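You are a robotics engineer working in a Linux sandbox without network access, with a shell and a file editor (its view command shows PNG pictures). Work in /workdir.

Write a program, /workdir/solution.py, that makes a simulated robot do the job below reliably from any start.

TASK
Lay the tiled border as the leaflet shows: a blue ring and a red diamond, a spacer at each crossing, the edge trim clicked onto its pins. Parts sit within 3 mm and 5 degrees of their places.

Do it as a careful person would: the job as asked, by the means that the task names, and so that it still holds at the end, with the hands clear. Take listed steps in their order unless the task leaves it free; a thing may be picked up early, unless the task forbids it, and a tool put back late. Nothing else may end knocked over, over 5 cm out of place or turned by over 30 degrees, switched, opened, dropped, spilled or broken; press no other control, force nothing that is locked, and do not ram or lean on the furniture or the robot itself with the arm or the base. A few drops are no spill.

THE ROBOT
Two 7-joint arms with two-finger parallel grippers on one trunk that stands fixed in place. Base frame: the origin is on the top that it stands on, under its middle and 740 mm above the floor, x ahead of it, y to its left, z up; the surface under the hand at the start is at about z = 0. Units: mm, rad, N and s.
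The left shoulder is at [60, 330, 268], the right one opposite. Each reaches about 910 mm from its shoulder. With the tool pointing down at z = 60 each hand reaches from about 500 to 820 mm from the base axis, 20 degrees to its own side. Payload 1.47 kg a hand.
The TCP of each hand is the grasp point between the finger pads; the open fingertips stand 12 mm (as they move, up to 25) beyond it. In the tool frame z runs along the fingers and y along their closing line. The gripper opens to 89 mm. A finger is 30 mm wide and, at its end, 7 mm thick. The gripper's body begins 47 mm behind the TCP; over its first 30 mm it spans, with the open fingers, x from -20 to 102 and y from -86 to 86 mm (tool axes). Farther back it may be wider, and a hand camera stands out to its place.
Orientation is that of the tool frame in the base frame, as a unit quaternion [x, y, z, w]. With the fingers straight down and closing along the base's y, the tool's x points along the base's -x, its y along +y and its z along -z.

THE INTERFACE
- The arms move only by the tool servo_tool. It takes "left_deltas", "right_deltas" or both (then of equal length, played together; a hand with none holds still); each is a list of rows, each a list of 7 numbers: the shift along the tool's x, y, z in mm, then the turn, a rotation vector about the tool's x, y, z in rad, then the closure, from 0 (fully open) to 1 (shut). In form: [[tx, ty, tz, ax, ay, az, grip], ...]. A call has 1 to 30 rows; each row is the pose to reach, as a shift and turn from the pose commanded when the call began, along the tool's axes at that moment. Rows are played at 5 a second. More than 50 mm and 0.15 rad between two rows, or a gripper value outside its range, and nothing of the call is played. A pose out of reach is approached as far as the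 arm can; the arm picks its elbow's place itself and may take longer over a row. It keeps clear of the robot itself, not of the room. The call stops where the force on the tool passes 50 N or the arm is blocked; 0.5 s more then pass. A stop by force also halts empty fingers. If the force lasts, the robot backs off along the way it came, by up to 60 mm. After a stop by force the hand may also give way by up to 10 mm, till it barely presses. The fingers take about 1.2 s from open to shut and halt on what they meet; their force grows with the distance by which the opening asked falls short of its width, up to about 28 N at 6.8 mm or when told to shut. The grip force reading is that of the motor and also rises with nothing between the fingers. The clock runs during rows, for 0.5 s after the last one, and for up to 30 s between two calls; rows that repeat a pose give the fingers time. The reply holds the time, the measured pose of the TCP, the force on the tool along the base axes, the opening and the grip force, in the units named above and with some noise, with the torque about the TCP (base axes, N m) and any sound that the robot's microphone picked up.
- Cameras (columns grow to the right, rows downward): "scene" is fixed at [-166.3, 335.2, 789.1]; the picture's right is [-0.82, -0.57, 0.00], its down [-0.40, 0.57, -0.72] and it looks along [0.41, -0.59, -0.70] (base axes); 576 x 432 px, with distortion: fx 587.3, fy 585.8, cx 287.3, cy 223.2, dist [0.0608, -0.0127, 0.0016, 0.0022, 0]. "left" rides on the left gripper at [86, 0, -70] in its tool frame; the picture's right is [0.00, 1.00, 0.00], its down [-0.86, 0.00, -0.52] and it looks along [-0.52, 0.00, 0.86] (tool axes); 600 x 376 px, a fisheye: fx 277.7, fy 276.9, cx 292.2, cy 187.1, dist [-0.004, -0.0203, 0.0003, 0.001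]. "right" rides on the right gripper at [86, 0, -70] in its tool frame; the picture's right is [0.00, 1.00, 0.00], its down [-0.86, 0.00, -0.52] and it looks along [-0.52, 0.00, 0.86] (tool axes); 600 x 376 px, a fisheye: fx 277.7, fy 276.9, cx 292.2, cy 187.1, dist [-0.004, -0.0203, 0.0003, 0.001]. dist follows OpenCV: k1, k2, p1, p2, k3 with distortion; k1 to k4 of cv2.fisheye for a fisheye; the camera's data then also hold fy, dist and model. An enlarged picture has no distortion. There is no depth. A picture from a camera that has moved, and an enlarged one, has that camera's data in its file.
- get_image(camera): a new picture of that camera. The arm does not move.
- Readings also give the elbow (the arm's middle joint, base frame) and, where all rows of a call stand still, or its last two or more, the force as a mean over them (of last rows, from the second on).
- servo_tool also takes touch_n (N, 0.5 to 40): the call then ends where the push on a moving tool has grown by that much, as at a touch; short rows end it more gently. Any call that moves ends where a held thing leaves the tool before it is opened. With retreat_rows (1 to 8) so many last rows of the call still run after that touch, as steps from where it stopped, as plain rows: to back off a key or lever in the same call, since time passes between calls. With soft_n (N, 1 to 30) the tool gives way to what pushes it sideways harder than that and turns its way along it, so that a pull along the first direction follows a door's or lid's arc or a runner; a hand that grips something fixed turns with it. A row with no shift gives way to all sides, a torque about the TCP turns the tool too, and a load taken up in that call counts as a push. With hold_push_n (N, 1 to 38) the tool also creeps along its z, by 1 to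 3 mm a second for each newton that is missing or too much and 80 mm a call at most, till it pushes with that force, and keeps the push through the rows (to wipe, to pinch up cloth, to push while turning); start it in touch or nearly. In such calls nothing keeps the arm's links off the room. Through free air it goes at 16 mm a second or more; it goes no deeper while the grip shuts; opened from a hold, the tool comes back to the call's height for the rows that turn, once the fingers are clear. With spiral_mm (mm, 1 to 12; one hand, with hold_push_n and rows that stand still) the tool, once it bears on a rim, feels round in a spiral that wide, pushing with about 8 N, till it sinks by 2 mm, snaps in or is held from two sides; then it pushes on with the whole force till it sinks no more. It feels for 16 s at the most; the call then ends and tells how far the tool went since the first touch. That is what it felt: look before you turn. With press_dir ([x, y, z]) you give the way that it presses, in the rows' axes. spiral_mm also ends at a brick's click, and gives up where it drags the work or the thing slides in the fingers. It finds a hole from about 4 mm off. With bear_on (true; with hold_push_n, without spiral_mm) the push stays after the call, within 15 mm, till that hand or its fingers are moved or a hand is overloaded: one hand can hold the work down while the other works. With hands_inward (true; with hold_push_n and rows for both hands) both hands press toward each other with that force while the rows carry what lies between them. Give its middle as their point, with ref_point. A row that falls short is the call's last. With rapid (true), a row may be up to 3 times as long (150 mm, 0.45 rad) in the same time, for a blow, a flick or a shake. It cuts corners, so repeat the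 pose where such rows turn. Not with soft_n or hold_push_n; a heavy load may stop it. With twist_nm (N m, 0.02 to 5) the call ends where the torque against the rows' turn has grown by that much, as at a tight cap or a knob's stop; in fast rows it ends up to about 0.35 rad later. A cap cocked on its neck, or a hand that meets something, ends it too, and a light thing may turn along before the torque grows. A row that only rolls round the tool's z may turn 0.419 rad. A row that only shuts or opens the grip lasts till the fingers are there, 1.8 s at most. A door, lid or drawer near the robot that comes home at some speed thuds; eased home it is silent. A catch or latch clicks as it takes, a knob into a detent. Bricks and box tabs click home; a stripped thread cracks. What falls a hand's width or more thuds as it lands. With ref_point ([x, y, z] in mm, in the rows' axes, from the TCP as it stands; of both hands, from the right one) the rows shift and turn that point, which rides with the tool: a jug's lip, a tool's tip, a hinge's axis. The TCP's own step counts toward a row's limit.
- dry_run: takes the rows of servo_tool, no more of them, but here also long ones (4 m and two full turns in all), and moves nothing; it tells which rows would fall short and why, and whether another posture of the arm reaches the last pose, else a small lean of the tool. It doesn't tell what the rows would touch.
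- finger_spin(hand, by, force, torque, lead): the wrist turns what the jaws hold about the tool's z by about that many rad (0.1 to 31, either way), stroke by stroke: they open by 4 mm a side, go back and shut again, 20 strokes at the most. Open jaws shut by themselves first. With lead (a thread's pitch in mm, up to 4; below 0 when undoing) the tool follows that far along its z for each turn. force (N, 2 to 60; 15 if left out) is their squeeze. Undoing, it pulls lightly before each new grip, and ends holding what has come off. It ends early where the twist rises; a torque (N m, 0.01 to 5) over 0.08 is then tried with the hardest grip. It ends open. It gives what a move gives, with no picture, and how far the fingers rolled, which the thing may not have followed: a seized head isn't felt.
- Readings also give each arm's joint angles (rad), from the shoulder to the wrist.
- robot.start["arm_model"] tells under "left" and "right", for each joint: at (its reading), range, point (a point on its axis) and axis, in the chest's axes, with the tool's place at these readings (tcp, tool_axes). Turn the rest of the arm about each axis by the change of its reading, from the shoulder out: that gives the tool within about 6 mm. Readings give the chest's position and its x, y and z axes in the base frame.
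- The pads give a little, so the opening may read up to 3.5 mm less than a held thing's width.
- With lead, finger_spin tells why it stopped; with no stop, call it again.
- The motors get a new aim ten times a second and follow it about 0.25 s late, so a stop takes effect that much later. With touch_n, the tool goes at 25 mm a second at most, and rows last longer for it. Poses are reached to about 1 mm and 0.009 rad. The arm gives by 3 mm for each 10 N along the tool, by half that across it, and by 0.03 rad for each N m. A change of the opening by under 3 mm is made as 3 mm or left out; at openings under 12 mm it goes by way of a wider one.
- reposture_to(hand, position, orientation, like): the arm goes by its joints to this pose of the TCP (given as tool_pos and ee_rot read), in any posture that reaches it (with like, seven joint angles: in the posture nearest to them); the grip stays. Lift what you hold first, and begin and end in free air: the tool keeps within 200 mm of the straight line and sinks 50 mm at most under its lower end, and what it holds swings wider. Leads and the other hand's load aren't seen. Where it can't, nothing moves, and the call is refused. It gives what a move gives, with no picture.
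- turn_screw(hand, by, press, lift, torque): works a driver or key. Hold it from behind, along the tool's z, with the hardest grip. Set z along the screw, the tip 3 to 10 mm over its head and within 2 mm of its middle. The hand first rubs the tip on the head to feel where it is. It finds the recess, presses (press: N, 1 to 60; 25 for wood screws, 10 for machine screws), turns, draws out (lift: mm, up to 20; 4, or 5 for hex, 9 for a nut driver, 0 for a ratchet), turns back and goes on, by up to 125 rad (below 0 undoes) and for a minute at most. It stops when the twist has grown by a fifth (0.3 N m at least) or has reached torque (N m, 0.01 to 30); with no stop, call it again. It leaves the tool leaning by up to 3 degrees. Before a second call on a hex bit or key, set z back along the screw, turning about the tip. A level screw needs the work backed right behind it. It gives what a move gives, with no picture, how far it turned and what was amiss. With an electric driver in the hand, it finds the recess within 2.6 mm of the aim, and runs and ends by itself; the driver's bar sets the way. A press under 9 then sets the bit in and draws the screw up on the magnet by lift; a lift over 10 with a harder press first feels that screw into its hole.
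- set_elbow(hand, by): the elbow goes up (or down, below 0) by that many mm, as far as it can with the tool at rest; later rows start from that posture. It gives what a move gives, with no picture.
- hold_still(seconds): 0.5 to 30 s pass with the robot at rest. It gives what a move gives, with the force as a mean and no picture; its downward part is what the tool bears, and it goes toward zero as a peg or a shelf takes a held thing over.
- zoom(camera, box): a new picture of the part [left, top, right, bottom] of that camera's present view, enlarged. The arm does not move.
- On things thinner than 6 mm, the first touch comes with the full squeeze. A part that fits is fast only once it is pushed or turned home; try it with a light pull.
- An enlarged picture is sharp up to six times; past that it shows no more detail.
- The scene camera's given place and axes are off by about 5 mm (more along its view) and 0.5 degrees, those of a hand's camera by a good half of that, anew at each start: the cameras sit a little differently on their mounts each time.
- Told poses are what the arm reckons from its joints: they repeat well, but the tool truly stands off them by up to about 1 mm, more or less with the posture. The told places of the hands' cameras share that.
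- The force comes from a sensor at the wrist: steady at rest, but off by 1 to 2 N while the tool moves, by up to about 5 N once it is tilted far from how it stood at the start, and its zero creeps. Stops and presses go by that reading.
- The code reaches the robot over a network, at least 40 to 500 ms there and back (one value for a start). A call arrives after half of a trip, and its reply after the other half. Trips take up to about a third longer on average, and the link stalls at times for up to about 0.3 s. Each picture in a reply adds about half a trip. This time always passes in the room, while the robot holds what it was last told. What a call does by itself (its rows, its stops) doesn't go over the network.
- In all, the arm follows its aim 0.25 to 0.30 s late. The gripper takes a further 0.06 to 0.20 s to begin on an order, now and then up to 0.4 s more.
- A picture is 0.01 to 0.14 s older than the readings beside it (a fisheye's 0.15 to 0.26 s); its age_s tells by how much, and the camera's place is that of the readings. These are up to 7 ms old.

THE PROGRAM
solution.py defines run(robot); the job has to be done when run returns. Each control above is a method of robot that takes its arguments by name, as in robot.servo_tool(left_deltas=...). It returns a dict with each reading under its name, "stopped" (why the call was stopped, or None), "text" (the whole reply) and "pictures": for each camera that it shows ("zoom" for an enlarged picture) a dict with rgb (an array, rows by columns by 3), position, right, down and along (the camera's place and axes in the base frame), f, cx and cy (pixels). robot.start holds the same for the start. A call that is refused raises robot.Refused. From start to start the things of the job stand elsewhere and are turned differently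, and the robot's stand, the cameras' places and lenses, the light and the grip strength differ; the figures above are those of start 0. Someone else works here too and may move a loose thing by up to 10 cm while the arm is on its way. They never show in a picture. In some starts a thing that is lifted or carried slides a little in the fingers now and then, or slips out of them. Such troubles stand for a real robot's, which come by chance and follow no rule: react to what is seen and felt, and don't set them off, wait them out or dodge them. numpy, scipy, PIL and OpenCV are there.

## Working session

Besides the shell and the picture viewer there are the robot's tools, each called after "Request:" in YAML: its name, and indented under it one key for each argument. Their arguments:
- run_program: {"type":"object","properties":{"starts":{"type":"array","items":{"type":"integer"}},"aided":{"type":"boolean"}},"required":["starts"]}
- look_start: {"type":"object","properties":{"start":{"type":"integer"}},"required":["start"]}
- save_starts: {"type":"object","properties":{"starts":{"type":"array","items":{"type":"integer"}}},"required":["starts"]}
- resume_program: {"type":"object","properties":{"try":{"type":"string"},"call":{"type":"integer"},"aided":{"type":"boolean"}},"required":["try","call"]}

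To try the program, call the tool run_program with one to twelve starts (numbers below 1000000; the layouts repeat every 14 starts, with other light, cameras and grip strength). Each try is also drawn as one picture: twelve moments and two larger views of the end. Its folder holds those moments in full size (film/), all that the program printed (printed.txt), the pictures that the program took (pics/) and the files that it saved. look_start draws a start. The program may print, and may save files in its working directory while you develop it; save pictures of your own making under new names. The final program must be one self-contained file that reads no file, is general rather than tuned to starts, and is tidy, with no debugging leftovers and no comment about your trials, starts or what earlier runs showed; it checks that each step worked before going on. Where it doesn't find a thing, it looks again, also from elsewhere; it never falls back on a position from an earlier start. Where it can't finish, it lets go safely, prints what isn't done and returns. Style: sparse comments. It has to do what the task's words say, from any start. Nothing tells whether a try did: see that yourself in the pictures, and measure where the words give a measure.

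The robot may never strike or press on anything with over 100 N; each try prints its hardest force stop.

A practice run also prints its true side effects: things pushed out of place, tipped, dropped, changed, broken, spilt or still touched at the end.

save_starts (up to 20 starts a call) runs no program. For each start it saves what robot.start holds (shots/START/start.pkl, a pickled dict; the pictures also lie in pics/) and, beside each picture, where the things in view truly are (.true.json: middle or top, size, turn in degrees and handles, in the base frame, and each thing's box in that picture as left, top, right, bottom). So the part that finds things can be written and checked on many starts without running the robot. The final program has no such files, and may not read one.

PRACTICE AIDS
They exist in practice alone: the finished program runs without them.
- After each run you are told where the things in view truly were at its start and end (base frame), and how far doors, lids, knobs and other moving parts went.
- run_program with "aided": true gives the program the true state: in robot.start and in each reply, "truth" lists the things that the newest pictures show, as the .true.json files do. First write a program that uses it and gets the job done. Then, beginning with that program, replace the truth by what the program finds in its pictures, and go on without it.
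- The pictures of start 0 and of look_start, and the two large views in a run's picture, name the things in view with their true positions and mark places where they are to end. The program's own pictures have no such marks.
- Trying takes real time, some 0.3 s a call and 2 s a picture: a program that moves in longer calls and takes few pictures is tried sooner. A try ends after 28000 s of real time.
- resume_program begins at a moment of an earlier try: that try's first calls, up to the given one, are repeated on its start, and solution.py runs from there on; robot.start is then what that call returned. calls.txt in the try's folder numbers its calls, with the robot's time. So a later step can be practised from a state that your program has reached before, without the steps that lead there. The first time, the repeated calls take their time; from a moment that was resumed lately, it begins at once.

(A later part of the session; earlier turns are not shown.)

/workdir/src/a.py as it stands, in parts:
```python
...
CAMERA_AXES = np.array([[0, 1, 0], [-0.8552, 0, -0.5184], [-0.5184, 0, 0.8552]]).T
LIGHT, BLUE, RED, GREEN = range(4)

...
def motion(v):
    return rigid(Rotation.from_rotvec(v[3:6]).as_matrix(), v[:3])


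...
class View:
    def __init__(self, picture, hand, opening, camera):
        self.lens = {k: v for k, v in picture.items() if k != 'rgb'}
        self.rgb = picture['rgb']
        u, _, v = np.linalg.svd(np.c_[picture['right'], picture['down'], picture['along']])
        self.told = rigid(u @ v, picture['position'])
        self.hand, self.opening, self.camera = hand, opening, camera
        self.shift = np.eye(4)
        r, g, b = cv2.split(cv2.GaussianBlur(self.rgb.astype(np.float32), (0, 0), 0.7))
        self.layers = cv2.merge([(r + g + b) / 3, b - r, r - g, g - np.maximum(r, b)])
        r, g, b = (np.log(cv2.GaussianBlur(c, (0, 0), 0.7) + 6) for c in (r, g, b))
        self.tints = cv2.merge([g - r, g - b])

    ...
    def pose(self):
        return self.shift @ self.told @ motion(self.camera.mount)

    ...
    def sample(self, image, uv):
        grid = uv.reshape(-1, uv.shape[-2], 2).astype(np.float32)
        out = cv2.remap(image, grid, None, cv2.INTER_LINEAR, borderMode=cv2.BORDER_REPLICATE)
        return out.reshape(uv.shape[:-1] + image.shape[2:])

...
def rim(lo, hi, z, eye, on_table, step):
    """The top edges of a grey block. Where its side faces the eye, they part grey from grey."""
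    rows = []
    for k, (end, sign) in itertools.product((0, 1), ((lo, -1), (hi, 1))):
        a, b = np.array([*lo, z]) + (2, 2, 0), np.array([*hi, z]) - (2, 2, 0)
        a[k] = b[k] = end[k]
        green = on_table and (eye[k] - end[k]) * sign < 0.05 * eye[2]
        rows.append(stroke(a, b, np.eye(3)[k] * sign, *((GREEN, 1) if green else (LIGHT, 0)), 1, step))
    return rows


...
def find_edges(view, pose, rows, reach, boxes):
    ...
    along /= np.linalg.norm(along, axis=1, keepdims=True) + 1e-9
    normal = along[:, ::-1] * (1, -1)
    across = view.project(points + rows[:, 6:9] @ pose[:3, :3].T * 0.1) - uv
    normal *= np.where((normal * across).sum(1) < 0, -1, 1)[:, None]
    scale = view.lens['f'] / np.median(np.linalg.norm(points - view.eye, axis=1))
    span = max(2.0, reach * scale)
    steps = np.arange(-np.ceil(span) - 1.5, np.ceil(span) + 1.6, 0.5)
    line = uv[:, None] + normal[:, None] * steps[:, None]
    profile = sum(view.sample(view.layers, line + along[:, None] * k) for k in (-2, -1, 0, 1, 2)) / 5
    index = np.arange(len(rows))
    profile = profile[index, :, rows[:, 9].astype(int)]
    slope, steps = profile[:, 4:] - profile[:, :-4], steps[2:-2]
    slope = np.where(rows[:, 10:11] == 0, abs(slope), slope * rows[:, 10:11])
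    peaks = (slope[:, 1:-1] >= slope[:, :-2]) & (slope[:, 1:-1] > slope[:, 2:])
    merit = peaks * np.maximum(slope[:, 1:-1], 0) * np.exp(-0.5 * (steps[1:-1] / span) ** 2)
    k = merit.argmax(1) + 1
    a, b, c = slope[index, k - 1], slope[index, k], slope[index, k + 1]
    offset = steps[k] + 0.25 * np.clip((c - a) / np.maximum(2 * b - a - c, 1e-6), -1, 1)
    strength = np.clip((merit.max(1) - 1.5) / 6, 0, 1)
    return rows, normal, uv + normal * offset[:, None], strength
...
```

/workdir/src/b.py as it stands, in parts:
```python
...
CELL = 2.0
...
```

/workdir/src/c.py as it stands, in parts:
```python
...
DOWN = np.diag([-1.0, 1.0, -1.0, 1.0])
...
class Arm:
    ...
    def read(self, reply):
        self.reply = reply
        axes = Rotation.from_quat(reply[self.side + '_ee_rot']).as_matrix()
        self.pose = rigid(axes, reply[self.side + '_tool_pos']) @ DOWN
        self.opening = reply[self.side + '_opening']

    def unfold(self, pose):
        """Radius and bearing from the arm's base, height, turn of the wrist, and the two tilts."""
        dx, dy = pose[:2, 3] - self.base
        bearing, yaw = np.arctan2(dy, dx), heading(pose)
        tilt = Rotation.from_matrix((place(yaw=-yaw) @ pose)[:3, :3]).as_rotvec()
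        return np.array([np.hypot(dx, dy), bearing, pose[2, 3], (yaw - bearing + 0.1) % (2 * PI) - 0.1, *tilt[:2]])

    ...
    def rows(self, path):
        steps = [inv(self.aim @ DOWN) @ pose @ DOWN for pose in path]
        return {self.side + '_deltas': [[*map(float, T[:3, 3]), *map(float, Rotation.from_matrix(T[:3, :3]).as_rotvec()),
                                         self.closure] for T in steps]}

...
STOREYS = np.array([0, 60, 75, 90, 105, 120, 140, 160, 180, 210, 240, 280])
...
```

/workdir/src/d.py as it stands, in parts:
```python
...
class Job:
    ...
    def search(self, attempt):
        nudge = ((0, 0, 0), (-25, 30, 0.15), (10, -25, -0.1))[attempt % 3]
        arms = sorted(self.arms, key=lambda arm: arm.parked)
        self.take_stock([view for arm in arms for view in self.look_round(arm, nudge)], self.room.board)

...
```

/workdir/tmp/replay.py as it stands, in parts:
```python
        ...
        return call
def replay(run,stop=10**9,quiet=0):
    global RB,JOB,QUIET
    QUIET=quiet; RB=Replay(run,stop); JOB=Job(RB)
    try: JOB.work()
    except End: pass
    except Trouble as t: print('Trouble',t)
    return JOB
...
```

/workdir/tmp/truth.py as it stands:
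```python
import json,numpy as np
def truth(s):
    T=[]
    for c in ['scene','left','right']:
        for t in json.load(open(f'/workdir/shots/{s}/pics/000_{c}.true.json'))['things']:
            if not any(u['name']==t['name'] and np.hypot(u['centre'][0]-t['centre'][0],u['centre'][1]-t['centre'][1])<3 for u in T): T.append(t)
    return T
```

```bash
cd /workdir && cat > tmp/calls.py <<'EOF'
import sys,pickle,glob,numpy as np
from scipy.spatial.transform import Rotation as R
np.set_printoptions(precision=2,suppress=True,linewidth=200)
run=sys.argv[1]; start,rec=pickle.load(open(glob.glob(f'/workdir/runs/{run}*/rec.pkl')[0],'rb'))
for a in sys.argv[2:]:
    lo,hi=map(int,a.split('-'))
    for k in range(lo,hi+1):
        n,kw,r=rec[k-1]
        if n!='servo_tool': print(k,n); continue
        s='left' if 'left_deltas' in kw else 'right'; rows=np.array(kw[s+'_deltas'])
        M=R.from_quat(r[s+'_ee_rot']).as_matrix(); yaw=np.degrees(np.arctan2(-M[1,0],-M[0,0]))
        d=M@rows[-1,:3]
        print(k,s[0],len(rows),'d',d,'dyaw %.2f'%-np.degrees(rows[-1,5]),'->',np.array(r[s+'_tool_pos']),'yaw %.2f'%yaw,'F',r[s+'_ft_force'],'o',r[s+'_opening'],'t',r['time_s'],{k:v for k,v in kw.items() if 'deltas' not in k},'S' if r['stopped'] else '')
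    print()
EOF
python3 tmp/calls.py 013 39-46 59-82 93-116
```

```text
39 r 13 d [-233.58 -145.21   -2.34] dyaw -67.24 -> [ 333.1 -310.6   64.6] yaw 90.49 F [0.0, 0.6, -0.9] o 50.0 t 71.3 {} 
40 zoom
41 r 4 d [-1.54  0.08 -0.  ] dyaw -0.31 -> [ 331.5 -310.1   65.2] yaw 90.00 F [-0.3, 0.5, -0.5] o 50.0 t 73.2 {} 
42 r 9 d [  0.    -0.06 -22.54] dyaw -0.00 -> [ 332.2 -310.3   44.8] yaw 90.00 F [0.0, 0.1, 0.4] o 50.0 t 75.8 {'touch_n': 3.5} S
43 zoom
44 r 5 d [-0.07 -0.8   0.3 ] dyaw -0.00 -> [ 332.1 -311.2   45.4] yaw 90.00 F [-0.3, 0.9, -0.8] o 50.0 t 77.8 {} 
45 r 3 d [0. 0. 0.] dyaw -0.00 -> [ 332.1 -311.2   45.4] yaw 90.00 F [-0.4, 0.4, 0.2] o 56.3 t 79.3 {} 
46 r 4 d [ 1.21  0.62 52.9 ] dyaw -0.00 -> [ 333.4 -310.3   97.6] yaw 90.00 F [-0.5, 0.0, 0.3] o 56.3 t 80.9 {} 

59 r 6 d [-7.18 -6.35 -3.02] dyaw -15.39 -> [ 331.9 -150.9   65.2] yaw 90.65 F [-0.2, 0.2, -0.7] o 50.0 t 102.3 {} 
60 zoom
61 r 4 d [-0.75  0.81 -0.  ] dyaw -0.13 -> [ 331.2 -150.    65.5] yaw 90.49 F [-0.5, 0.4, -0.9] o 50.0 t 104.2 {} 
62 r 9 d [  0.06   0.   -22.88] dyaw -0.00 -> [ 331.7 -149.8   45.6] yaw 90.49 F [-0.5, 0.1, 0.8] o 50.0 t 106.6 {'touch_n': 3.5} S
63 zoom
64 r 5 d [0.24 0.1  0.3 ] dyaw 0.00 -> [ 331.7 -149.9   46. ] yaw 90.49 F [-0.6, 0.5, -0.6] o 50.0 t 108.7 {} 
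65 r 3 d [0. 0. 0.] dyaw -0.00 -> [ 331.8 -149.8   46. ] yaw 90.49 F [-0.3, 0.5, 0.1] o 56.3 t 110.3 {} 
66 r 4 d [ 0.2  -1.09 52.1 ] dyaw -0.00 -> [ 332.2 -150.7   98.3] yaw 90.49 F [-0.3, 0.3, 0.3] o 56.3 t 112.0 {} 
67 zoom
68 r 5 d [ -0.31  -0.24 -41.81] dyaw -0.00 -> [ 331.4 -150.8   56.2] yaw 90.65 F [-0.3, 0.4, 0.5] o 16.4 t 114.1 {} 
69 r 5 d [ 0.01 -0.01 -6.  ] dyaw -0.00 -> [ 332.  -150.8   53.5] yaw 90.65 F [-0.3, 0.0, 0.0] o 16.4 t 115.6 {'touch_n': 2.5} S
70 r 5 d [0.6  0.28 4.8 ] dyaw -0.57 -> [ 331.8 -150.9   57.8] yaw 90.16 F [-0.7, 0.2, 0.0] o 16.4 t 117.3 {} 
71 r 4 d [-0.46 -0.27 39.7 ] dyaw -0.00 -> [ 331.3 -151.    97.6] yaw 90.16 F [-0.3, 0.4, 0.1] o 16.4 t 118.9 {} 
72 zoom
73 r 5 d [ -0.45  -0.41 -41.81] dyaw -0.00 -> [ 331.1 -151.2   56.3] yaw 89.92 F [-0.3, 0.3, -0.2] o 16.4 t 121.0 {} 
74 r 5 d [-0.01 -0.01 -6.  ] dyaw -0.00 -> [ 331.6 -150.9   53.4] yaw 90.00 F [-0.3, 0.2, 0.0] o 16.4 t 122.5 {'touch_n': 2.5} S
75 r 5 d [0.59 0.5  4.8 ] dyaw -0.57 -> [ 332.4 -150.6   58.4] yaw 89.35 F [-0.3, 0.1, -0.1] o 16.4 t 124.2 {} 
76 r 4 d [ 0.02 -0.46 39.8 ] dyaw 0.00 -> [ 331.6 -151.6   98.4] yaw 89.51 F [-0.3, 0.3, 0.0] o 16.4 t 125.8 {} 
77 zoom
78 r 5 d [ -0.56  -0.46 -41.81] dyaw -0.00 -> [ 331.5 -151.9   56.1] yaw 89.19 F [-0.1, 0.2, 0.0] o 16.4 t 127.8 {} 
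79 r 5 d [-0.01  0.01 -6.  ] dyaw -0.00 -> [ 331.7 -151.8   53.4] yaw 89.19 F [-0.1, 0.1, 0.1] o 16.4 t 129.2 {'touch_n': 2.5} S
80 r 5 d [0.53 0.72 4.8 ] dyaw -0.57 -> [ 332.  -151.3   58.3] yaw 88.70 F [-0.2, 0.0, 0.3] o 16.4 t 131.0 {} 
81 r 4 d [-0.08  0.28 39.8 ] dyaw -0.00 -> [ 332.  -150.9   97.9] yaw 88.70 F [-0.4, 0.5, 0.1] o 16.4 t 132.5 {} 
82 zoom

93 r 19 d [-326.83  -48.39   -4.19] dyaw -72.76 -> [ 332.8 -257.3   64.9] yaw 90.49 F [-0.2, 0.4, -0.9] o 50.0 t 148.8 {} 
94 zoom
95 r 4 d [-1.71  0.92  0.  ] dyaw -0.28 -> [ 331.1 -256.2   64.3] yaw 90.16 F [-0.1, 0.3, -0.8] o 50.0 t 150.6 {} 
96 r 9 d [  0.06   0.   -22.86] dyaw -0.00 -> [ 331.3 -256.3   45.2] yaw 90.32 F [-0.2, 0.7, 0.5] o 50.0 t 153.2 {'touch_n': 3.5} S
97 zoom
98 r 5 d [ 0.54 -0.31  0.3 ] dyaw 0.00 -> [ 331.  -256.4   45.7] yaw 90.16 F [-0.7, 0.1, -1.0] o 50.0 t 155.3 {} 
99 r 3 d [0. 0. 0.] dyaw -0.00 -> [ 331.1 -256.4   45.7] yaw 90.16 F [-0.6, 0.2, -0.1] o 56.3 t 156.8 {} 
100 r 4 d [ 1.25 -0.65 52.5 ] dyaw -0.00 -> [ 332.2 -257.    98.6] yaw 90.16 F [-0.3, 0.4, -0.1] o 56.3 t 158.4 {} 
101 zoom
102 r 5 d [ -0.94   0.21 -41.81] dyaw -0.00 -> [ 331.8 -257.5   56.7] yaw 90.40 F [-0.4, 0.3, 0.0] o 16.4 t 160.4 {} 
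103 r 5 d [-0.02  0.02 -6.  ] dyaw -0.00 -> [ 332.4 -257.3   53.7] yaw 90.40 F [0.1, 0.1, 0.0] o 16.4 t 162.0 {'touch_n': 2.5} S
104 r 5 d [ 1.06 -0.14  4.8 ] dyaw -0.57 -> [ 333.4 -257.9   57.9] yaw 89.84 F [-0.1, 0.5, 0.1] o 16.4 t 163.8 {} 
105 r 4 d [-0.47  0.33 39.5 ] dyaw -0.00 -> [ 332.2 -257.6   97.8] yaw 89.51 F [-0.1, 0.2, -0.2] o 16.4 t 165.3 {} 
106 zoom
107 r 5 d [ -1.04   0.07 -41.81] dyaw -0.00 -> [ 331.6 -257.3   56.3] yaw 89.51 F [-0.3, 0.6, -0.1] o 16.4 t 167.4 {} 
108 r 5 d [-0.03 -0.01 -6.  ] dyaw -0.00 -> [ 331.9 -257.4   53.6] yaw 89.51 F [0.2, 0.3, 0.2] o 16.4 t 168.8 {'touch_n': 2.5} S
109 r 5 d [ 1.1  -0.17  4.8 ] dyaw -0.57 -> [ 332.7 -257.    58.8] yaw 89.11 F [-0.4, 0.1, -0.1] o 16.4 t 170.5 {} 
110 r 4 d [-0.3  0.3 39.6] dyaw 0.00 -> [ 332.  -256.9   98. ] yaw 89.03 F [-0.1, 0.4, 0.0] o 16.4 t 172.0 {} 
111 zoom
112 r 5 d [ -0.83   0.31 -41.81] dyaw -0.00 -> [ 332.1 -256.7   56.2] yaw 88.87 F [-0.4, 0.4, -0.2] o 16.4 t 174.1 {} 
113 r 5 d [ 0.  0. -6.] dyaw -0.00 -> [ 332.4 -256.8   53.4] yaw 88.87 F [0.2, 0.3, 0.1] o 16.4 t 175.5 {'touch_n': 2.5} S
114 r 5 d [ 1.06 -0.4   4.8 ] dyaw -0.00 -> [ 332.9 -257.2   58.5] yaw 88.87 F [-0.2, 0.0, 0.1] o 16.4 t 177.3 {} 
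115 r 4 d [-0.41 -0.06 39.8 ] dyaw -0.00 -> [ 332.2 -257.2   98. ] yaw 88.87 F [-0.2, 0.2, 0.2] o 16.4 t 178.8 {} 
116 zoom
```

```bash
cd /workdir && cat > tmp/drys.py <<'EOF'
exec(open('/workdir/tmp/dev.py').read())
import re
for run in sys.argv[1:]:
  start,rec=pickle.load(open(glob.glob(f'/workdir/runs/{run}*/rec.pkl')[0],'rb'))
  class Rb: pass
  rb=Rb(); rb.start=start; arms={s:Arm(rb,s) for s in ('left','right')}
  for k,(n,kw,r) in enumerate(rec,1):
    if n=='servo_tool' and isinstance(r,dict):
        for a in arms.values(): a.read(r)
    if n=='dry_run' and isinstance(r,dict) and 'every row' not in r['text']:
        s='left' if 'left_deltas' in kw else 'right'; a=arms[s]
        P=[a.pose@DOWN@motion(np.array(x[:6]))@DOWN for x in kw[s+'_deltas']]
        bad=[int(x) for x in re.search(r'short: row ([\d, ]+)',r['text']).group(1).split(',')]
        f=lambda T:'(r%.0f b%.0f z%.0f d%.0f)'%tuple(a.unfold(T)[:4]*(1,57.3,1,57.3))
        print(k,s,'from',f(a.pose),'ok',f(P[bad[0]-2]) if bad[0]>1 else '', 'bad',f(P[bad[0]-1]),f(P[bad[-1]-1]),re.search(r'\(row \d+: ([^;]*;[^;)]*)',r['text']).group(1)[:75],np.array(a.reply[s+'_joint angles']))
EOF
python3 tmp/drys.py 013; python3 -c "
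import pickle;s,r=pickle.load(open('/workdir/runs/013_start0/rec.pkl','rb'))
import pprint;pprint.pprint(s['arm_model']['right'],width=200,compact=True)"
```

```text
48 right from (r274 b4 z98 d86) ok (r368 b27 z102 d225) bad (r386 b32 z102 d253) (r365 b36 z67 d212) the arm would meet the robot's body; short by 6.0 mm and 1.1 rad [-0.59 -0.59  0.74  2.87  0.55  0.81  1.24]
49 right from (r274 b4 z98 d86) ok (r342 b35 z67 d204) bad (r326 b33 z67 d237) (r326 b33 z44 d237) the arm would meet the robot's body; short by 4.0 mm and 1.274 rad [-0.59 -0.59  0.74  2.87  0.55  0.81  1.24]
83 right from (r326 b33 z98 d55) ok (r276 b9 z68 d232) bad (r282 b15 z68 d256) (r282 b15 z45 d256) the arm would meet the robot's body; short by 5.0 mm and 1.03 rad [-0.08 -0.33  0.7   2.72  0.33  0.7   1.93]
84 right from (r326 b33 z98 d55) ok (r259 b-13 z103 d252) bad (r245 b-22 z103 d291) (r251 b-16 z68 d255) the arm would meet the robot's body; short by 3.0 mm and 0.454 rad [-0.08 -0.33  0.7   2.72  0.33  0.7   1.93]
85 right from (r326 b33 z98 d55) ok (r444 b44 z103 d203) bad (r467 b47 z103 d233) (r282 b15 z45 d256) the arm would meet the robot's body; short by 8.0 mm and 1.536 rad [-0.08 -0.33  0.7   2.72  0.33  0.7   1.93]
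117 right from (r282 b15 z98 d74) ok (r286 b10 z68 d228) bad (r300 b25 z68 d246) (r299 b25 z45 d246) the arm would meet the robot's body; short by 15.0 mm and 1.152 rad [-0.28 -0.5   0.6   2.85  0.41  0.76  1.55]
118 right from (r282 b15 z98 d74) ok (r328 b32 z68 d235) bad (r300 b25 z68 d246) (r299 b25 z45 d246) the arm would meet the robot's body; short by 10.0 mm and 1.187 rad [-0.28 -0.5   0.6   2.85  0.41  0.76  1.55]
119 right from (r282 b15 z98 d74) ok (r281 b9 z68 d230) bad (r296 b23 z68 d247) (r295 b23 z45 d247) the arm would meet the robot's body; short by 14.0 mm and 1.134 rad [-0.28 -0.5   0.6   2.85  0.41  0.76  1.55]
120 right from (r282 b15 z98 d74) ok (r293 b14 z68 d230) bad (r304 b27 z68 d244) (r304 b27 z45 d244) the arm would meet the robot's body; short by 13.0 mm and 1.187 rad [-0.28 -0.5   0.6   2.85  0.41  0.76  1.55]
121 right from (r282 b15 z98 d74) ok (r323 b31 z68 d236) bad (r296 b23 z68 d247) (r295 b23 z45 d247) the arm would meet the robot's body; short by 9.0 mm and 1.169 rad [-0.28 -0.5   0.6   2.85  0.41  0.76  1.55]
122 right from (r282 b15 z98 d74) ok (r341 b35 z68 d231) bad (r304 b27 z68 d244) (r304 b27 z45 d244) the arm would meet the robot's body; short by 12.0 mm and 1.204 rad [-0.28 -0.5   0.6   2.85  0.41  0.76  1.55]
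185 right from (r313 b-59 z280 d149) ok (r268 b13 z69 d246) bad (r273 b22 z69 d271) (r283 b39 z46 d321) the arm would meet the robot's body; short by 6.0 mm and 0.873 rad [-0.54 -0.62 -0.39  2.4  -0.23  1.33  0.76]
295 right from (r252 b30 z98 d60) ok (r268 b53 z111 d194) bad (r272 b58 z111 d221) (r256 b11 z60 d34) joint 2, 7 at its end (1 is at the shoulder); short by 7.0 mm and 1.414 rad [ 0.42 -0.57  0.11  2.96  0.09  0.75  2.02]
296 right from (r252 b30 z98 d60) ok (r268 b53 z111 d194) bad (r272 b58 z111 d221) (r247 b12 z60 d124) joint 2, 7 at its end (1 is at the shoulder); short by 7.0 mm and 1.414 rad [ 0.42 -0.57  0.11  2.96  0.09  0.75  2.02]
297 right from (r252 b30 z98 d60) ok (r268 b53 z111 d194) bad (r272 b58 z111 d221) (r245 b10 z60 d216) joint 2, 7 at its end (1 is at the shoulder); short by 7.0 mm and 1.414 rad [ 0.42 -0.57  0.11  2.96  0.09  0.75  2.02]
298 right from (r252 b30 z98 d60) ok (r268 b53 z111 d194) bad (r272 b58 z111 d221) (r255 b9 z60 d306) joint 2, 7 at its end (1 is at the shoulder); short by 7.0 mm and 1.414 rad [ 0.42 -0.57  0.11  2.96  0.09  0.75  2.02]
299 right from (r252 b30 z98 d60) ok (r268 b53 z111 d194) bad (r272 b58 z111 d221) (r262 b23 z60 d112) joint 2, 7 at its end (1 is at the shoulder); short by 7.0 mm and 1.414 rad [ 0.42 -0.57  0.11  2.96  0.09  0.75  2.02]
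300 right from (r252 b30 z98 d60) ok (r268 b53 z111 d194) bad (r272 b58 z111 d221) (r259 b21 z60 d204) joint 2, 7 at its end (1 is at the shoulder); short by 7.0 mm and 1.414 rad [ 0.42 -0.57  0.11  2.96  0.09  0.75  2.02]
{'at': [-1.20271, -0.41294, 0.65555, 2.31553, 0.26843, 1.17286, 2.44765],
 'axis': [[0.0, 0.0, 1.0], [0.933, 0.3599, 0.0], [-0.1444, 0.3744, 0.916], [0.5386, 0.8063, -0.2446], [0.7082, -0.5905, -0.387], [0.6404, 0.768, 0.0], [0.0004, -0.0003, -1.0]],
 'point': [[60.0, -330.0, 0.0], [60.0, -330.0, 0.0], [17.7, -220.3, 268.4], [61.3, -244.4, 285.1], [339.2, -449.3, 221.5], [339.2, -449.3, 221.5], [397.6, -498.0, 124.5]],
 'range': [[-3.05433, 3.05433], [-2.02458, 2.05949], [-3.05433, 3.05433], [-0.05236, 3.15905], [-3.05433, 3.05433], [-1.65806, 3.10669], [-3.05433, 3.05433]],
 'slides': [False, False, False, False, False, False, False],
 'tcp': [397.7, -498.1, -25.3],
 'tool_axes': [[-1.0, 0.001, -0.0004], [0.001, 1.0, -0.0003], [0.0004, -0.0003, -1.0]]}
```

```bash
cd /workdir && cat > tmp/js.py <<'EOF'
exec(open('/workdir/tmp/dev.py').read())
run,side=sys.argv[1:3]
start,rec=pickle.load(open(glob.glob(f'/workdir/runs/{run}*/rec.pkl')[0],'rb'))
class Rb: pass
rb=Rb(); rb.start=start; a=Arm(rb,side); last=a.unfold(a.pose)
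for k,(n,kw,r) in enumerate(rec,1):
    if n=='servo_tool' and isinstance(r,dict) and side+'_deltas' in kw:
        a.read(r); u=a.unfold(a.pose)
        if abs(u[3]-last[3])>0.4 or abs(u[1]-last[1])>0.4:
            print(k,'r%.0f b%.0f z%.0f d%.0f'%tuple(u[:4]*(1,57.3,1,57.3)),np.array(r[side+'_joint angles']),r[side+'_elbow']); last=u
EOF
python3 tmp/js.py 013 right | head -50; python3 tmp/js.py 013 left | head -24
```

```text
1 r314 b-59 z280 d150 [-1.04 -0.57  0.    2.41  0.    1.3   0.53] [3.1, -231.9, 542.9]
20 r250 b-16 z250 d106 [-0.73 -0.88  0.34  2.63  0.27  1.36  1.  ] [-71.9, -187.0, 493.8]
22 r260 b-0 z250 d180 [-0.23 -0.79  0.18  2.62  0.13  1.31 -0.14] [-105.0, -282.2, 511.0]
24 r240 b0 z250 d270 [ 0.19 -0.87 -0.14  2.66 -0.11  1.35 -1.45] [-126.0, -373.2, 495.9]
28 r264 b22 z175 d158 [-0.03 -0.74  0.4   2.78  0.3   1.09  0.12] [-102.1, -305.1, 515.8]
30 r264 b22 z174 d68 [-0.37 -0.89  0.69  2.76  0.56  1.2   1.46] [-116.2, -226.0, 484.0]
33 r370 b52 z103 d106 [-0.28 -0.31  1.2   2.56  0.44  0.75  0.97] [4.0, -262.9, 553.2]
39 r274 b4 z65 d86 [-0.62 -0.46  0.82  2.9   0.56  0.64  1.24] [4.2, -241.9, 546.8]
51 r403 b36 z121 d201 [-0.13 -0.08  0.76  2.44  0.07  0.76 -0.41] [80.0, -295.9, 562.9]
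58 r334 b34 z68 d72 [-0.09 -0.18  0.72  2.72  0.22  0.56  1.73] [50.2, -294.0, 562.8]
87 r514 b51 z103 d111 [ 0.15  0.43  0.8   2.02 -0.41  0.86  1.48] [206.9, -268.9, 520.1]
93 r282 b15 z65 d76 [-0.31 -0.37  0.67  2.89  0.41  0.59  1.54] [5.0, -278.1, 556.2]
123 r314 b-59 z280 d149 [-0.65 -0.6  -0.3   2.4  -0.17  1.32  0.71] [-46.9, -267.9, 538.9]
158 r244 b-22 z103 d201 [-0.15 -0.65 -0.28  2.97 -0.23  0.81 -0.2 ] [-76.0, -323.0, 532.0]
165 r377 b-50 z249 d141 [-0.56 -0.35 -0.29  2.31 -0.1   1.16  0.78] [7.9, -315.0, 561.2]
167 r250 b-16 z249 d106 [-0.39 -0.82  0.08  2.64  0.06  1.32  1.22] [-103.0, -258.8, 507.1]
169 r260 b-0 z250 d180 [ 0.1  -0.77 -0.08  2.62 -0.06  1.3   0.06] [-106.0, -350.9, 514.0]
171 r240 b-0 z250 d270 [ 0.52 -0.93 -0.38  2.65 -0.31  1.4  -1.24] [-110.1, -448.9, 481.9]
173 r304 b-52 z276 d165 [-0.41 -0.66 -0.39  2.44 -0.24  1.33  0.5 ] [-76.9, -293.1, 530.1]
187 r233 b-48 z103 d250 [-0.11 -0.92 -0.85  2.96 -0.76  1.04 -0.65] [-155.1, -347.0, 472.9]
193 r283 b39 z65 d141 [ 0.85 -0.31 -0.19  2.9  -0.11  0.56  0.76] [41.0, -367.1, 563.0]
203 r291 b-40 z103 d220 [ 0.12 -0.59 -0.89  2.8  -0.62  0.85 -0.23] [-70.9, -386.0, 528.9]
209 r220 b5 z65 d175 [ 0.43 -0.64 -0.49  3.08 -0.46  0.7   0.38] [-56.1, -410.2, 529.9]
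224 r356 b-15 z104 d100 [ 0.15 -0.19 -0.42  2.63 -0.13  0.69  1.49] [55.0, -352.0, 565.0]
230 r255 b10 z113 d214 [ 0.65 -0.69 -0.53  2.92 -0.44  0.87 -0.25] [-43.0, -443.1, 524.0]
231 r221 b19 z65 d251 [ 0.81 -0.69 -0.67  3.07 -0.63  0.74 -0.83] [-24.9, -465.0, 519.8]
254 r163 b-32 z99 d213 [-0.01 -0.95 -0.52  3.06 -0.52  1.22 -0.07] [-153.0, -355.2, 474.9]
266 r198 b-24 z102 d296 [ 0.24 -1.16 -0.83  3.06 -0.81  1.23 -1.42] [-179.0, -429.1, 416.1]
272 r238 b24 z68 d90 [ 0.49 -0.53 -0.1   3.04 -0.08  0.62  1.61] [-26.8, -381.8, 547.9]
273 r244 b31 z65 d60 [ 0.49 -0.47  0.06  3.02  0.06  0.6   2.05] [-19.1, -368.0, 552.8]
301 r315 b-59 z280 d149 [ 0.   -0.84 -0.74  2.37 -0.53  1.48  1.08] [-133.0, -366.1, 492.1]
370 r251 b-16 z249 d107 [ 0.22 -0.88 -0.38  2.63 -0.3   1.37  1.6 ] [-125.9, -392.2, 492.0]
372 r261 b-0 z249 d180 [ 0.74 -0.93 -0.55  2.59 -0.44  1.42  0.46] [-74.0, -489.9, 480.1]
374 r241 b0 z249 d270 [ 1.12 -1.24 -0.7   2.59 -0.66  1.68 -0.8 ] [-25.0, -583.0, 399.9]
377 r204 b50 z105 d216 [ 1.25 -0.95 -0.5   3.07 -0.47  1.01 -0.28] [18.1, -538.1, 476.8]
393 r211 b28 z88 d243 [ 1.01 -0.9  -0.71  3.06 -0.67  0.96 -0.63] [-20.0, -522.0, 480.1]
403 r301 b-29 z250 d174 [ 0.31 -0.78 -0.64  2.49 -0.45  1.35  0.54] [-98.0, -414.0, 505.9]
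404 r337 b-51 z250 d149 [ 0.03 -0.67 -0.74  2.4  -0.45  1.3   0.96] [-89.9, -369.1, 521.9]
406 r218 b-11 z250 d109 [ 0.13 -0.98 -0.23  2.69 -0.19  1.42  1.46] [-151.0, -368.9, 473.9]
408 r237 b7 z250 d181 [ 0.69 -0.96 -0.41  2.65 -0.34  1.42  0.35] [-91.0, -482.0, 475.2]
410 r218 b8 z250 d271 [ 1.1  -1.24 -0.6   2.65 -0.56  1.65 -0.88] [-32.1, -578.9, 403.0]
412 r297 b-49 z275 d169 [ 0.17 -0.91 -0.71  2.42 -0.54  1.5   0.75] [-138.1, -398.0, 479.8]
435 r402 b-52 z250 d136 [ 0.22 -0.47 -0.97  2.21 -0.41  1.24  1.12] [-33.0, -395.9, 543.1]
437 r267 b-21 z250 d105 [ 0.18 -0.82 -0.42  2.59 -0.32  1.35  1.64] [-115.0, -385.2, 501.9]
439 r270 b-5 z250 d179 [ 0.7  -0.91 -0.59  2.56 -0.46  1.41  0.49] [-76.9, -482.9, 482.9]
441 r251 b-6 z250 d270 [ 1.05 -1.24 -0.73  2.57 -0.68  1.67 -0.78] [-41.0, -577.0, 401.1]
445 r365 b-47 z250 d152 [ 0.36 -0.7  -0.94  2.31 -0.56  1.34  0.99] [-81.0, -428.2, 510.9]
448 r249 b-16 z250 d106 [ 0.3  -0.91 -0.43  2.62 -0.35  1.4   1.66] [-126.9, -411.1, 485.1]
450 r260 b-0 z250 d180 [ 0.83 -0.98 -0.6   2.58 -0.49  1.46  0.53] [-64.9, -512.0, 467.9]
452 r240 b-0 z250 d270 [ 1.19 -1.32 -0.72  2.59 -0.7   1.74 -0.73] [-9.1, -597.1, 379.9]
4 r510 b-62 z250 d152 [ 0.85  0.13  0.25  1.83 -0.03  1.19 -0.47] [108.0, 255.8, 552.0]
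6 r408 b-54 z249 d234 [ 0.72 -0.23  0.21  2.21  0.05  1.15  0.9 ] [41.0, 331.9, 565.2]
8 r492 b-61 z249 d331 [ 0.7   0.07  0.37  1.91 -0.02  1.18  2.65] [100.0, 272.1, 557.1]
12 r610 b-66 z174 d246 [ 0.81  0.56  0.46  1.48 -0.26  1.16  1.31] [178.9, 172.0, 491.0]
14 r610 b-66 z175 d156 [ 0.63  0.63  0.71  1.48 -0.42  1.19 -0.16] [205.2, 181.0, 482.0]
16 r271 b-17 z330 d107 [-0.01 -0.74  0.2   2.36  0.14  1.51 -1.43] [-98.9, 318.1, 520.1]
125 r342 b-52 z103 d126 [ 0.15 -0.3   0.78  2.66  0.32  0.71 -1.18] [5.0, 300.9, 559.0]
131 r600 b-63 z65 d153 [ 0.58  0.74  0.65  1.63 -0.53  0.95 -0.14] [233.8, 179.0, 456.1]
155 r292 b-20 z330 d110 [ 0.02 -0.66  0.23  2.31  0.14  1.48 -1.38] [-79.9, 320.1, 531.1]
175 r424 b-56 z249 d67 [ 0.44 -0.19  0.5   2.15  0.1   1.15 -2.05] [41.0, 311.1, 563.9]
177 r510 b-62 z250 d152 [ 0.51  0.14  0.61  1.83 -0.09  1.19 -0.42] [119.9, 263.0, 552.1]
179 r408 b-54 z249 d234 [ 0.33 -0.27  0.56  2.21  0.15  1.16  0.82] [18.9, 314.0, 562.0]
181 r492 b-61 z250 d331 [ 0.3   0.08  0.78  1.91 -0.06  1.17  2.68] [107.9, 275.9, 557.0]
183 r300 b-23 z319 d136 [ 0.42 -0.62 -0.02  2.33 -0.01  1.43 -0.76] [-56.1, 382.0, 537.3]
184 r271 b-17 z330 d107 [ 0.49 -0.72 -0.13  2.35 -0.09  1.51 -1.17] [-71.8, 408.9, 523.0]
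303 r387 b-81 z111 d126 [ 0.92 -0.1   0.49  2.51  0.07  0.72 -1.  ] [51.0, 301.2, 564.0]
354 r520 b-75 z105 d161 [ 0.9   0.35  0.45  2.   -0.2   0.83 -0.18] [132.1, 202.8, 526.9]
358 r424 b-56 z250 d67 [ 0.64 -0.17  0.31  2.15  0.06  1.15 -2.02] [49.2, 318.1, 565.1]
360 r510 b-62 z249 d152 [ 0.69  0.13  0.41  1.83 -0.05  1.19 -0.45] [113.0, 258.9, 552.0]
362 r408 b-54 z250 d234 [ 0.56 -0.24  0.35  2.21  0.09  1.15  0.87] [31.9, 326.1, 563.9]
364 r492 b-61 z250 d331 [ 0.55  0.07  0.53  1.9  -0.04  1.18  2.66] [102.9, 273.1, 557.0]
366 r300 b-23 z319 d136 [ 0.64 -0.62 -0.18  2.33 -0.1   1.44 -0.66] [-39.0, 414.1, 536.0]
367 r272 b-17 z329 d107 [ 0.7  -0.75 -0.27  2.35 -0.18  1.52 -1.06] [-55.0, 446.1, 517.2]
414 r386 b-56 z250 d76 [ 1.17 -0.3  -0.17  2.29 -0.05  1.15 -1.77] [53.2, 369.1, 562.9]
```

```bash
cd /workdir && time python3 tmp/replay.py 013 355 378 384 391 2>&1 | tail -22 | cut -c1-200
```

```text
/workdir/src/c.py:186: RuntimeWarning: overflow encountered in multiply
  self.distance = np.stack([cv2.distanceTransform((heights <= z).astype(np.uint8), cv2.DIST_L2, 5) * CELL
355   spot trim [189.78 -199.02 16.00 y-4.32 l0.0] 0.18 moved 0.4
355 TROUBLE a part is not where it was
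375 stock t(190,-198)
376 plan right trim [189.54 -198.29 16.00 y-4.25 l0.0] pick [191.40 -173.36 35.64 y-94.25 l0.0] -> trim [246.99 -231.28 34.40 y0.43 l0.0]
378   spot trim [189.84 -198.64 16.00 y-3.88 l0.0] 0.87 moved 0.5
381   grip 14.0 28.2
384    study [ 0.53 -0.01 -0.41] 0.70/69 1.00/13 0.62/72 1.00/59 0.89/82 1.00/97 0.00/0 1.00/6 0.87/67
384   held [-58.74 -0.38 46.97 y0.69 l0.1] 0.90 slid [-0.51 -0.12 0.56 y0.39 l0.1]
388   down 7.5 of 6.2
391    study [ 0.18  0.   -0.51] 0.80/107 1.00/12 0.79/85 1.00/93 0.84/87 1.00/97 1.00/8 1.00/21 0.92/73
391   trim [-59.22 1.21 32.44 y0.01 l1.9] 0.83
replay ends at 391 dry_run
real	0m24.451s
user	0m36.132s
sys	0m1.177s
```

View /workdir/tmp/g1.png

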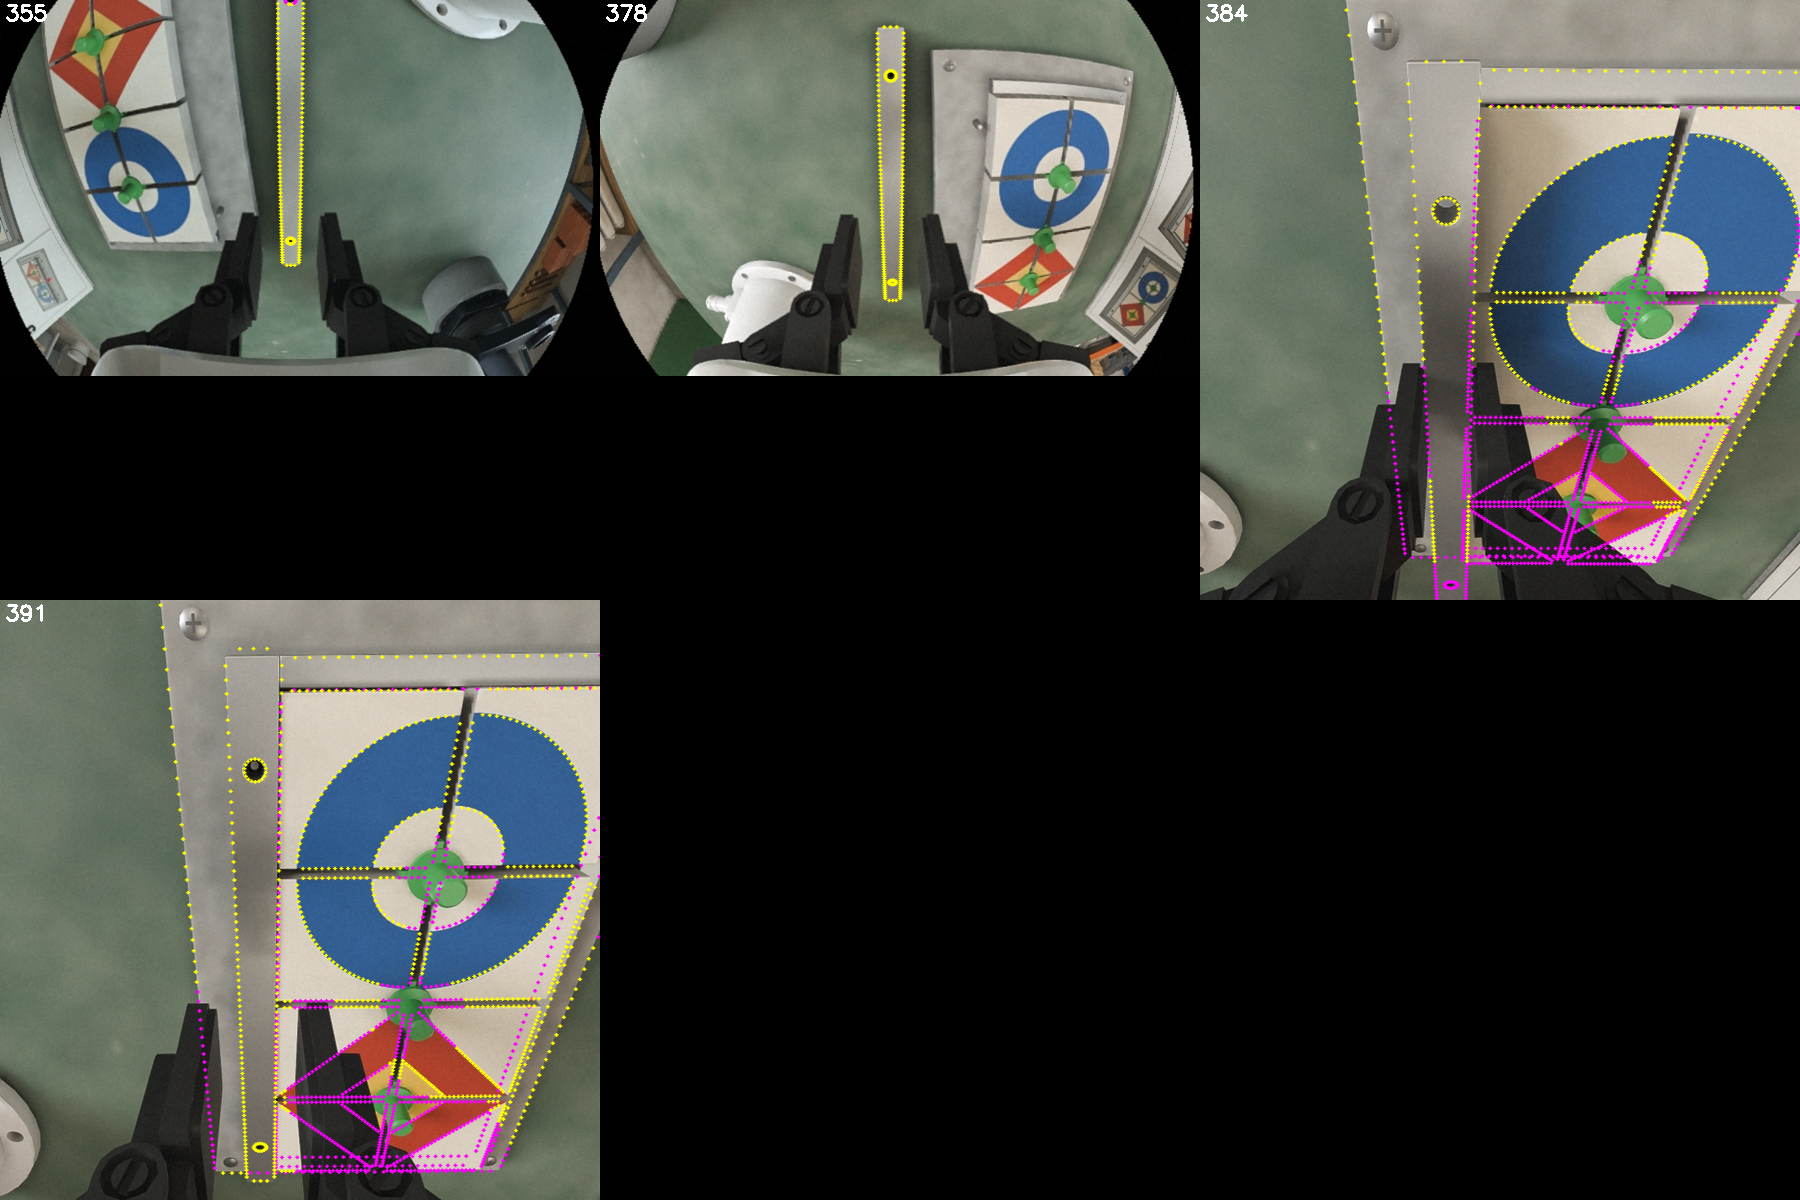

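```bash
cd /workdir && python3 - <<'EOF'
import re
s=open('src/a.py').read()
s=s.replace("LIGHT, BLUE, RED, GREEN = range(4)","LIGHT, BLUE, RED, GREEN, TABLE = range(5)")
s=s.replace("""        self.layers = cv2.merge([(r + g + b) / 3, b - r, r - g, g - np.maximum(r, b)])
        r, g, b = (np.log(cv2.GaussianBlur(c, (0, 0), 0.7) + 6) for c in (r, g, b))
""","""        self.layers = [(r + g + b) / 3, b - r, r - g, g - np.maximum(r, b), 40 * np.log((g + 6) ** 2 / (r + 6) / (b + 6))]
        r, g, b = (np.log(cv2.GaussianBlur(c, (0, 0), 0.7) + 6) for c in (r, g, b))
""")
s=s.replace("""    profile = sum(view.sample(view.layers, line + along[:, None] * k) for k in (-2, -1, 0, 1, 2)) / 5
    index = np.arange(len(rows))
    profile = profile[index, :, rows[:, 9].astype(int)]
""","""    profile, index = np.zeros(line.shape[:2]), np.arange(len(rows))
    for layer in np.unique(rows[:, 9]).astype(int):
        own = rows[:, 9] == layer
        profile[own] = sum(view.sample(view.layers[layer], line[own] + along[own, None] * k) for k in range(-2, 3)) / 5
""")
s=s.replace("*((GREEN, 1) if green else (LIGHT, 0))","*((TABLE, 1) if green else (LIGHT, 0))")
open('src/a.py','w').write(s)
s=open('src/c.py').read()
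s=s.replace("""np.stack([cv2.distanceTransform((heights <= z).astype(np.uint8), cv2.DIST_L2, 5) * CELL
                                  for z in STOREYS])""","""CELL * np.stack([cv2.distanceTransform((heights <= z).astype(np.uint8), cv2.DIST_L2, 5)
                                         for z in STOREYS]).clip(0, 1000)""")
open('src/c.py','w').write(s)
EOF
python3 tmp/replay.py 013 2>&1 | grep -E "board|spot trim|study|ends" | cut -c1-150 | awk 'NR<8 || /trim|ends/ || (NR>26 && NR<34)'; grep study runs/013_start0/log.txt | awk 'NR<6 || (NR>24 && NR<32)' | cut -c1-150
```

```text
 15 board left [305.38 -230.46 0.00 y0.20 l0.0] [ 0.69  2.55 -3.61  0.17  0.03  0.04]
 31 board right [305.94 -230.86 0.00 y0.44 l0.0] [0.34 1.47 3.54 0.03 0.19 0.11]
 40    study [0.54 0.47 0.19] 0.98/161
 43    study [0.6  0.5  0.48] 0.96/140
 47    study [0.64 0.44 0.4 ] 0.98/177
replay ends at 47 servo_tool
 40    study [0.66 0.36 0.14] 0.97/158
 43    study [0.73 0.37 0.37] 0.98/130
 47    study [0.73 0.35 0.41] 0.97/178
 60    study [-0.68  0.41  0.33] 0.83/92
 63    study [-0.53  0.46  0.14] 0.85/103
210    study [0.86 0.11 0.61] 0.96/111 1.00/138 0.99/138 1.00/60
213    study [ 0.87 -0.15  0.52] 0.83/138 1.00/138 1.00/138 1.00/74
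217    study [ 0.75 -0.02  0.84] 0.98/147 1.00/138 1.00/138 1.00/49
222    study [0.87 0.11 0.58] 0.97/146 1.00/138 0.99/138 1.00/51
232    study [ 0.4   0.02 -0.01] 0.90/93 1.00/20 0.46/54 1.00/94 1.00/130 1.00/58 1.00/54
237    study [0.11 0.26 0.31] 0.96/113 1.00/55 0.35/49 0.99/123 0.82/130 1.00/51 1.00/138
242    study [0.34 0.47 0.15] 0.98/118 1.00/69 0.47/57 1.00/138 0.82/130 1.00/59 1.00/40
```

```bash
cd /workdir && python3 - <<'EOF'
s=open('tmp/replay.py').read()
s=s.replace("def replay(run,stop=10**9,quiet=0):\n    global RB,JOB,QUIET\n","def replay(run,stop=10**9,quiet=0,own=True):\n    global RB,JOB,QUIET\n    if own: exec(open(glob.glob(f'/workdir/runs/{run}*/solution.py')[0]).read().split('# ---- development harness')[0],globals())\n")
open('tmp/replay.py','w').write(s)
EOF
python3 tmp/replay.py 013 139 237 242 294 313 318 2>&1 | tail -1
```

```text
replay ends at 318 dry_run
```

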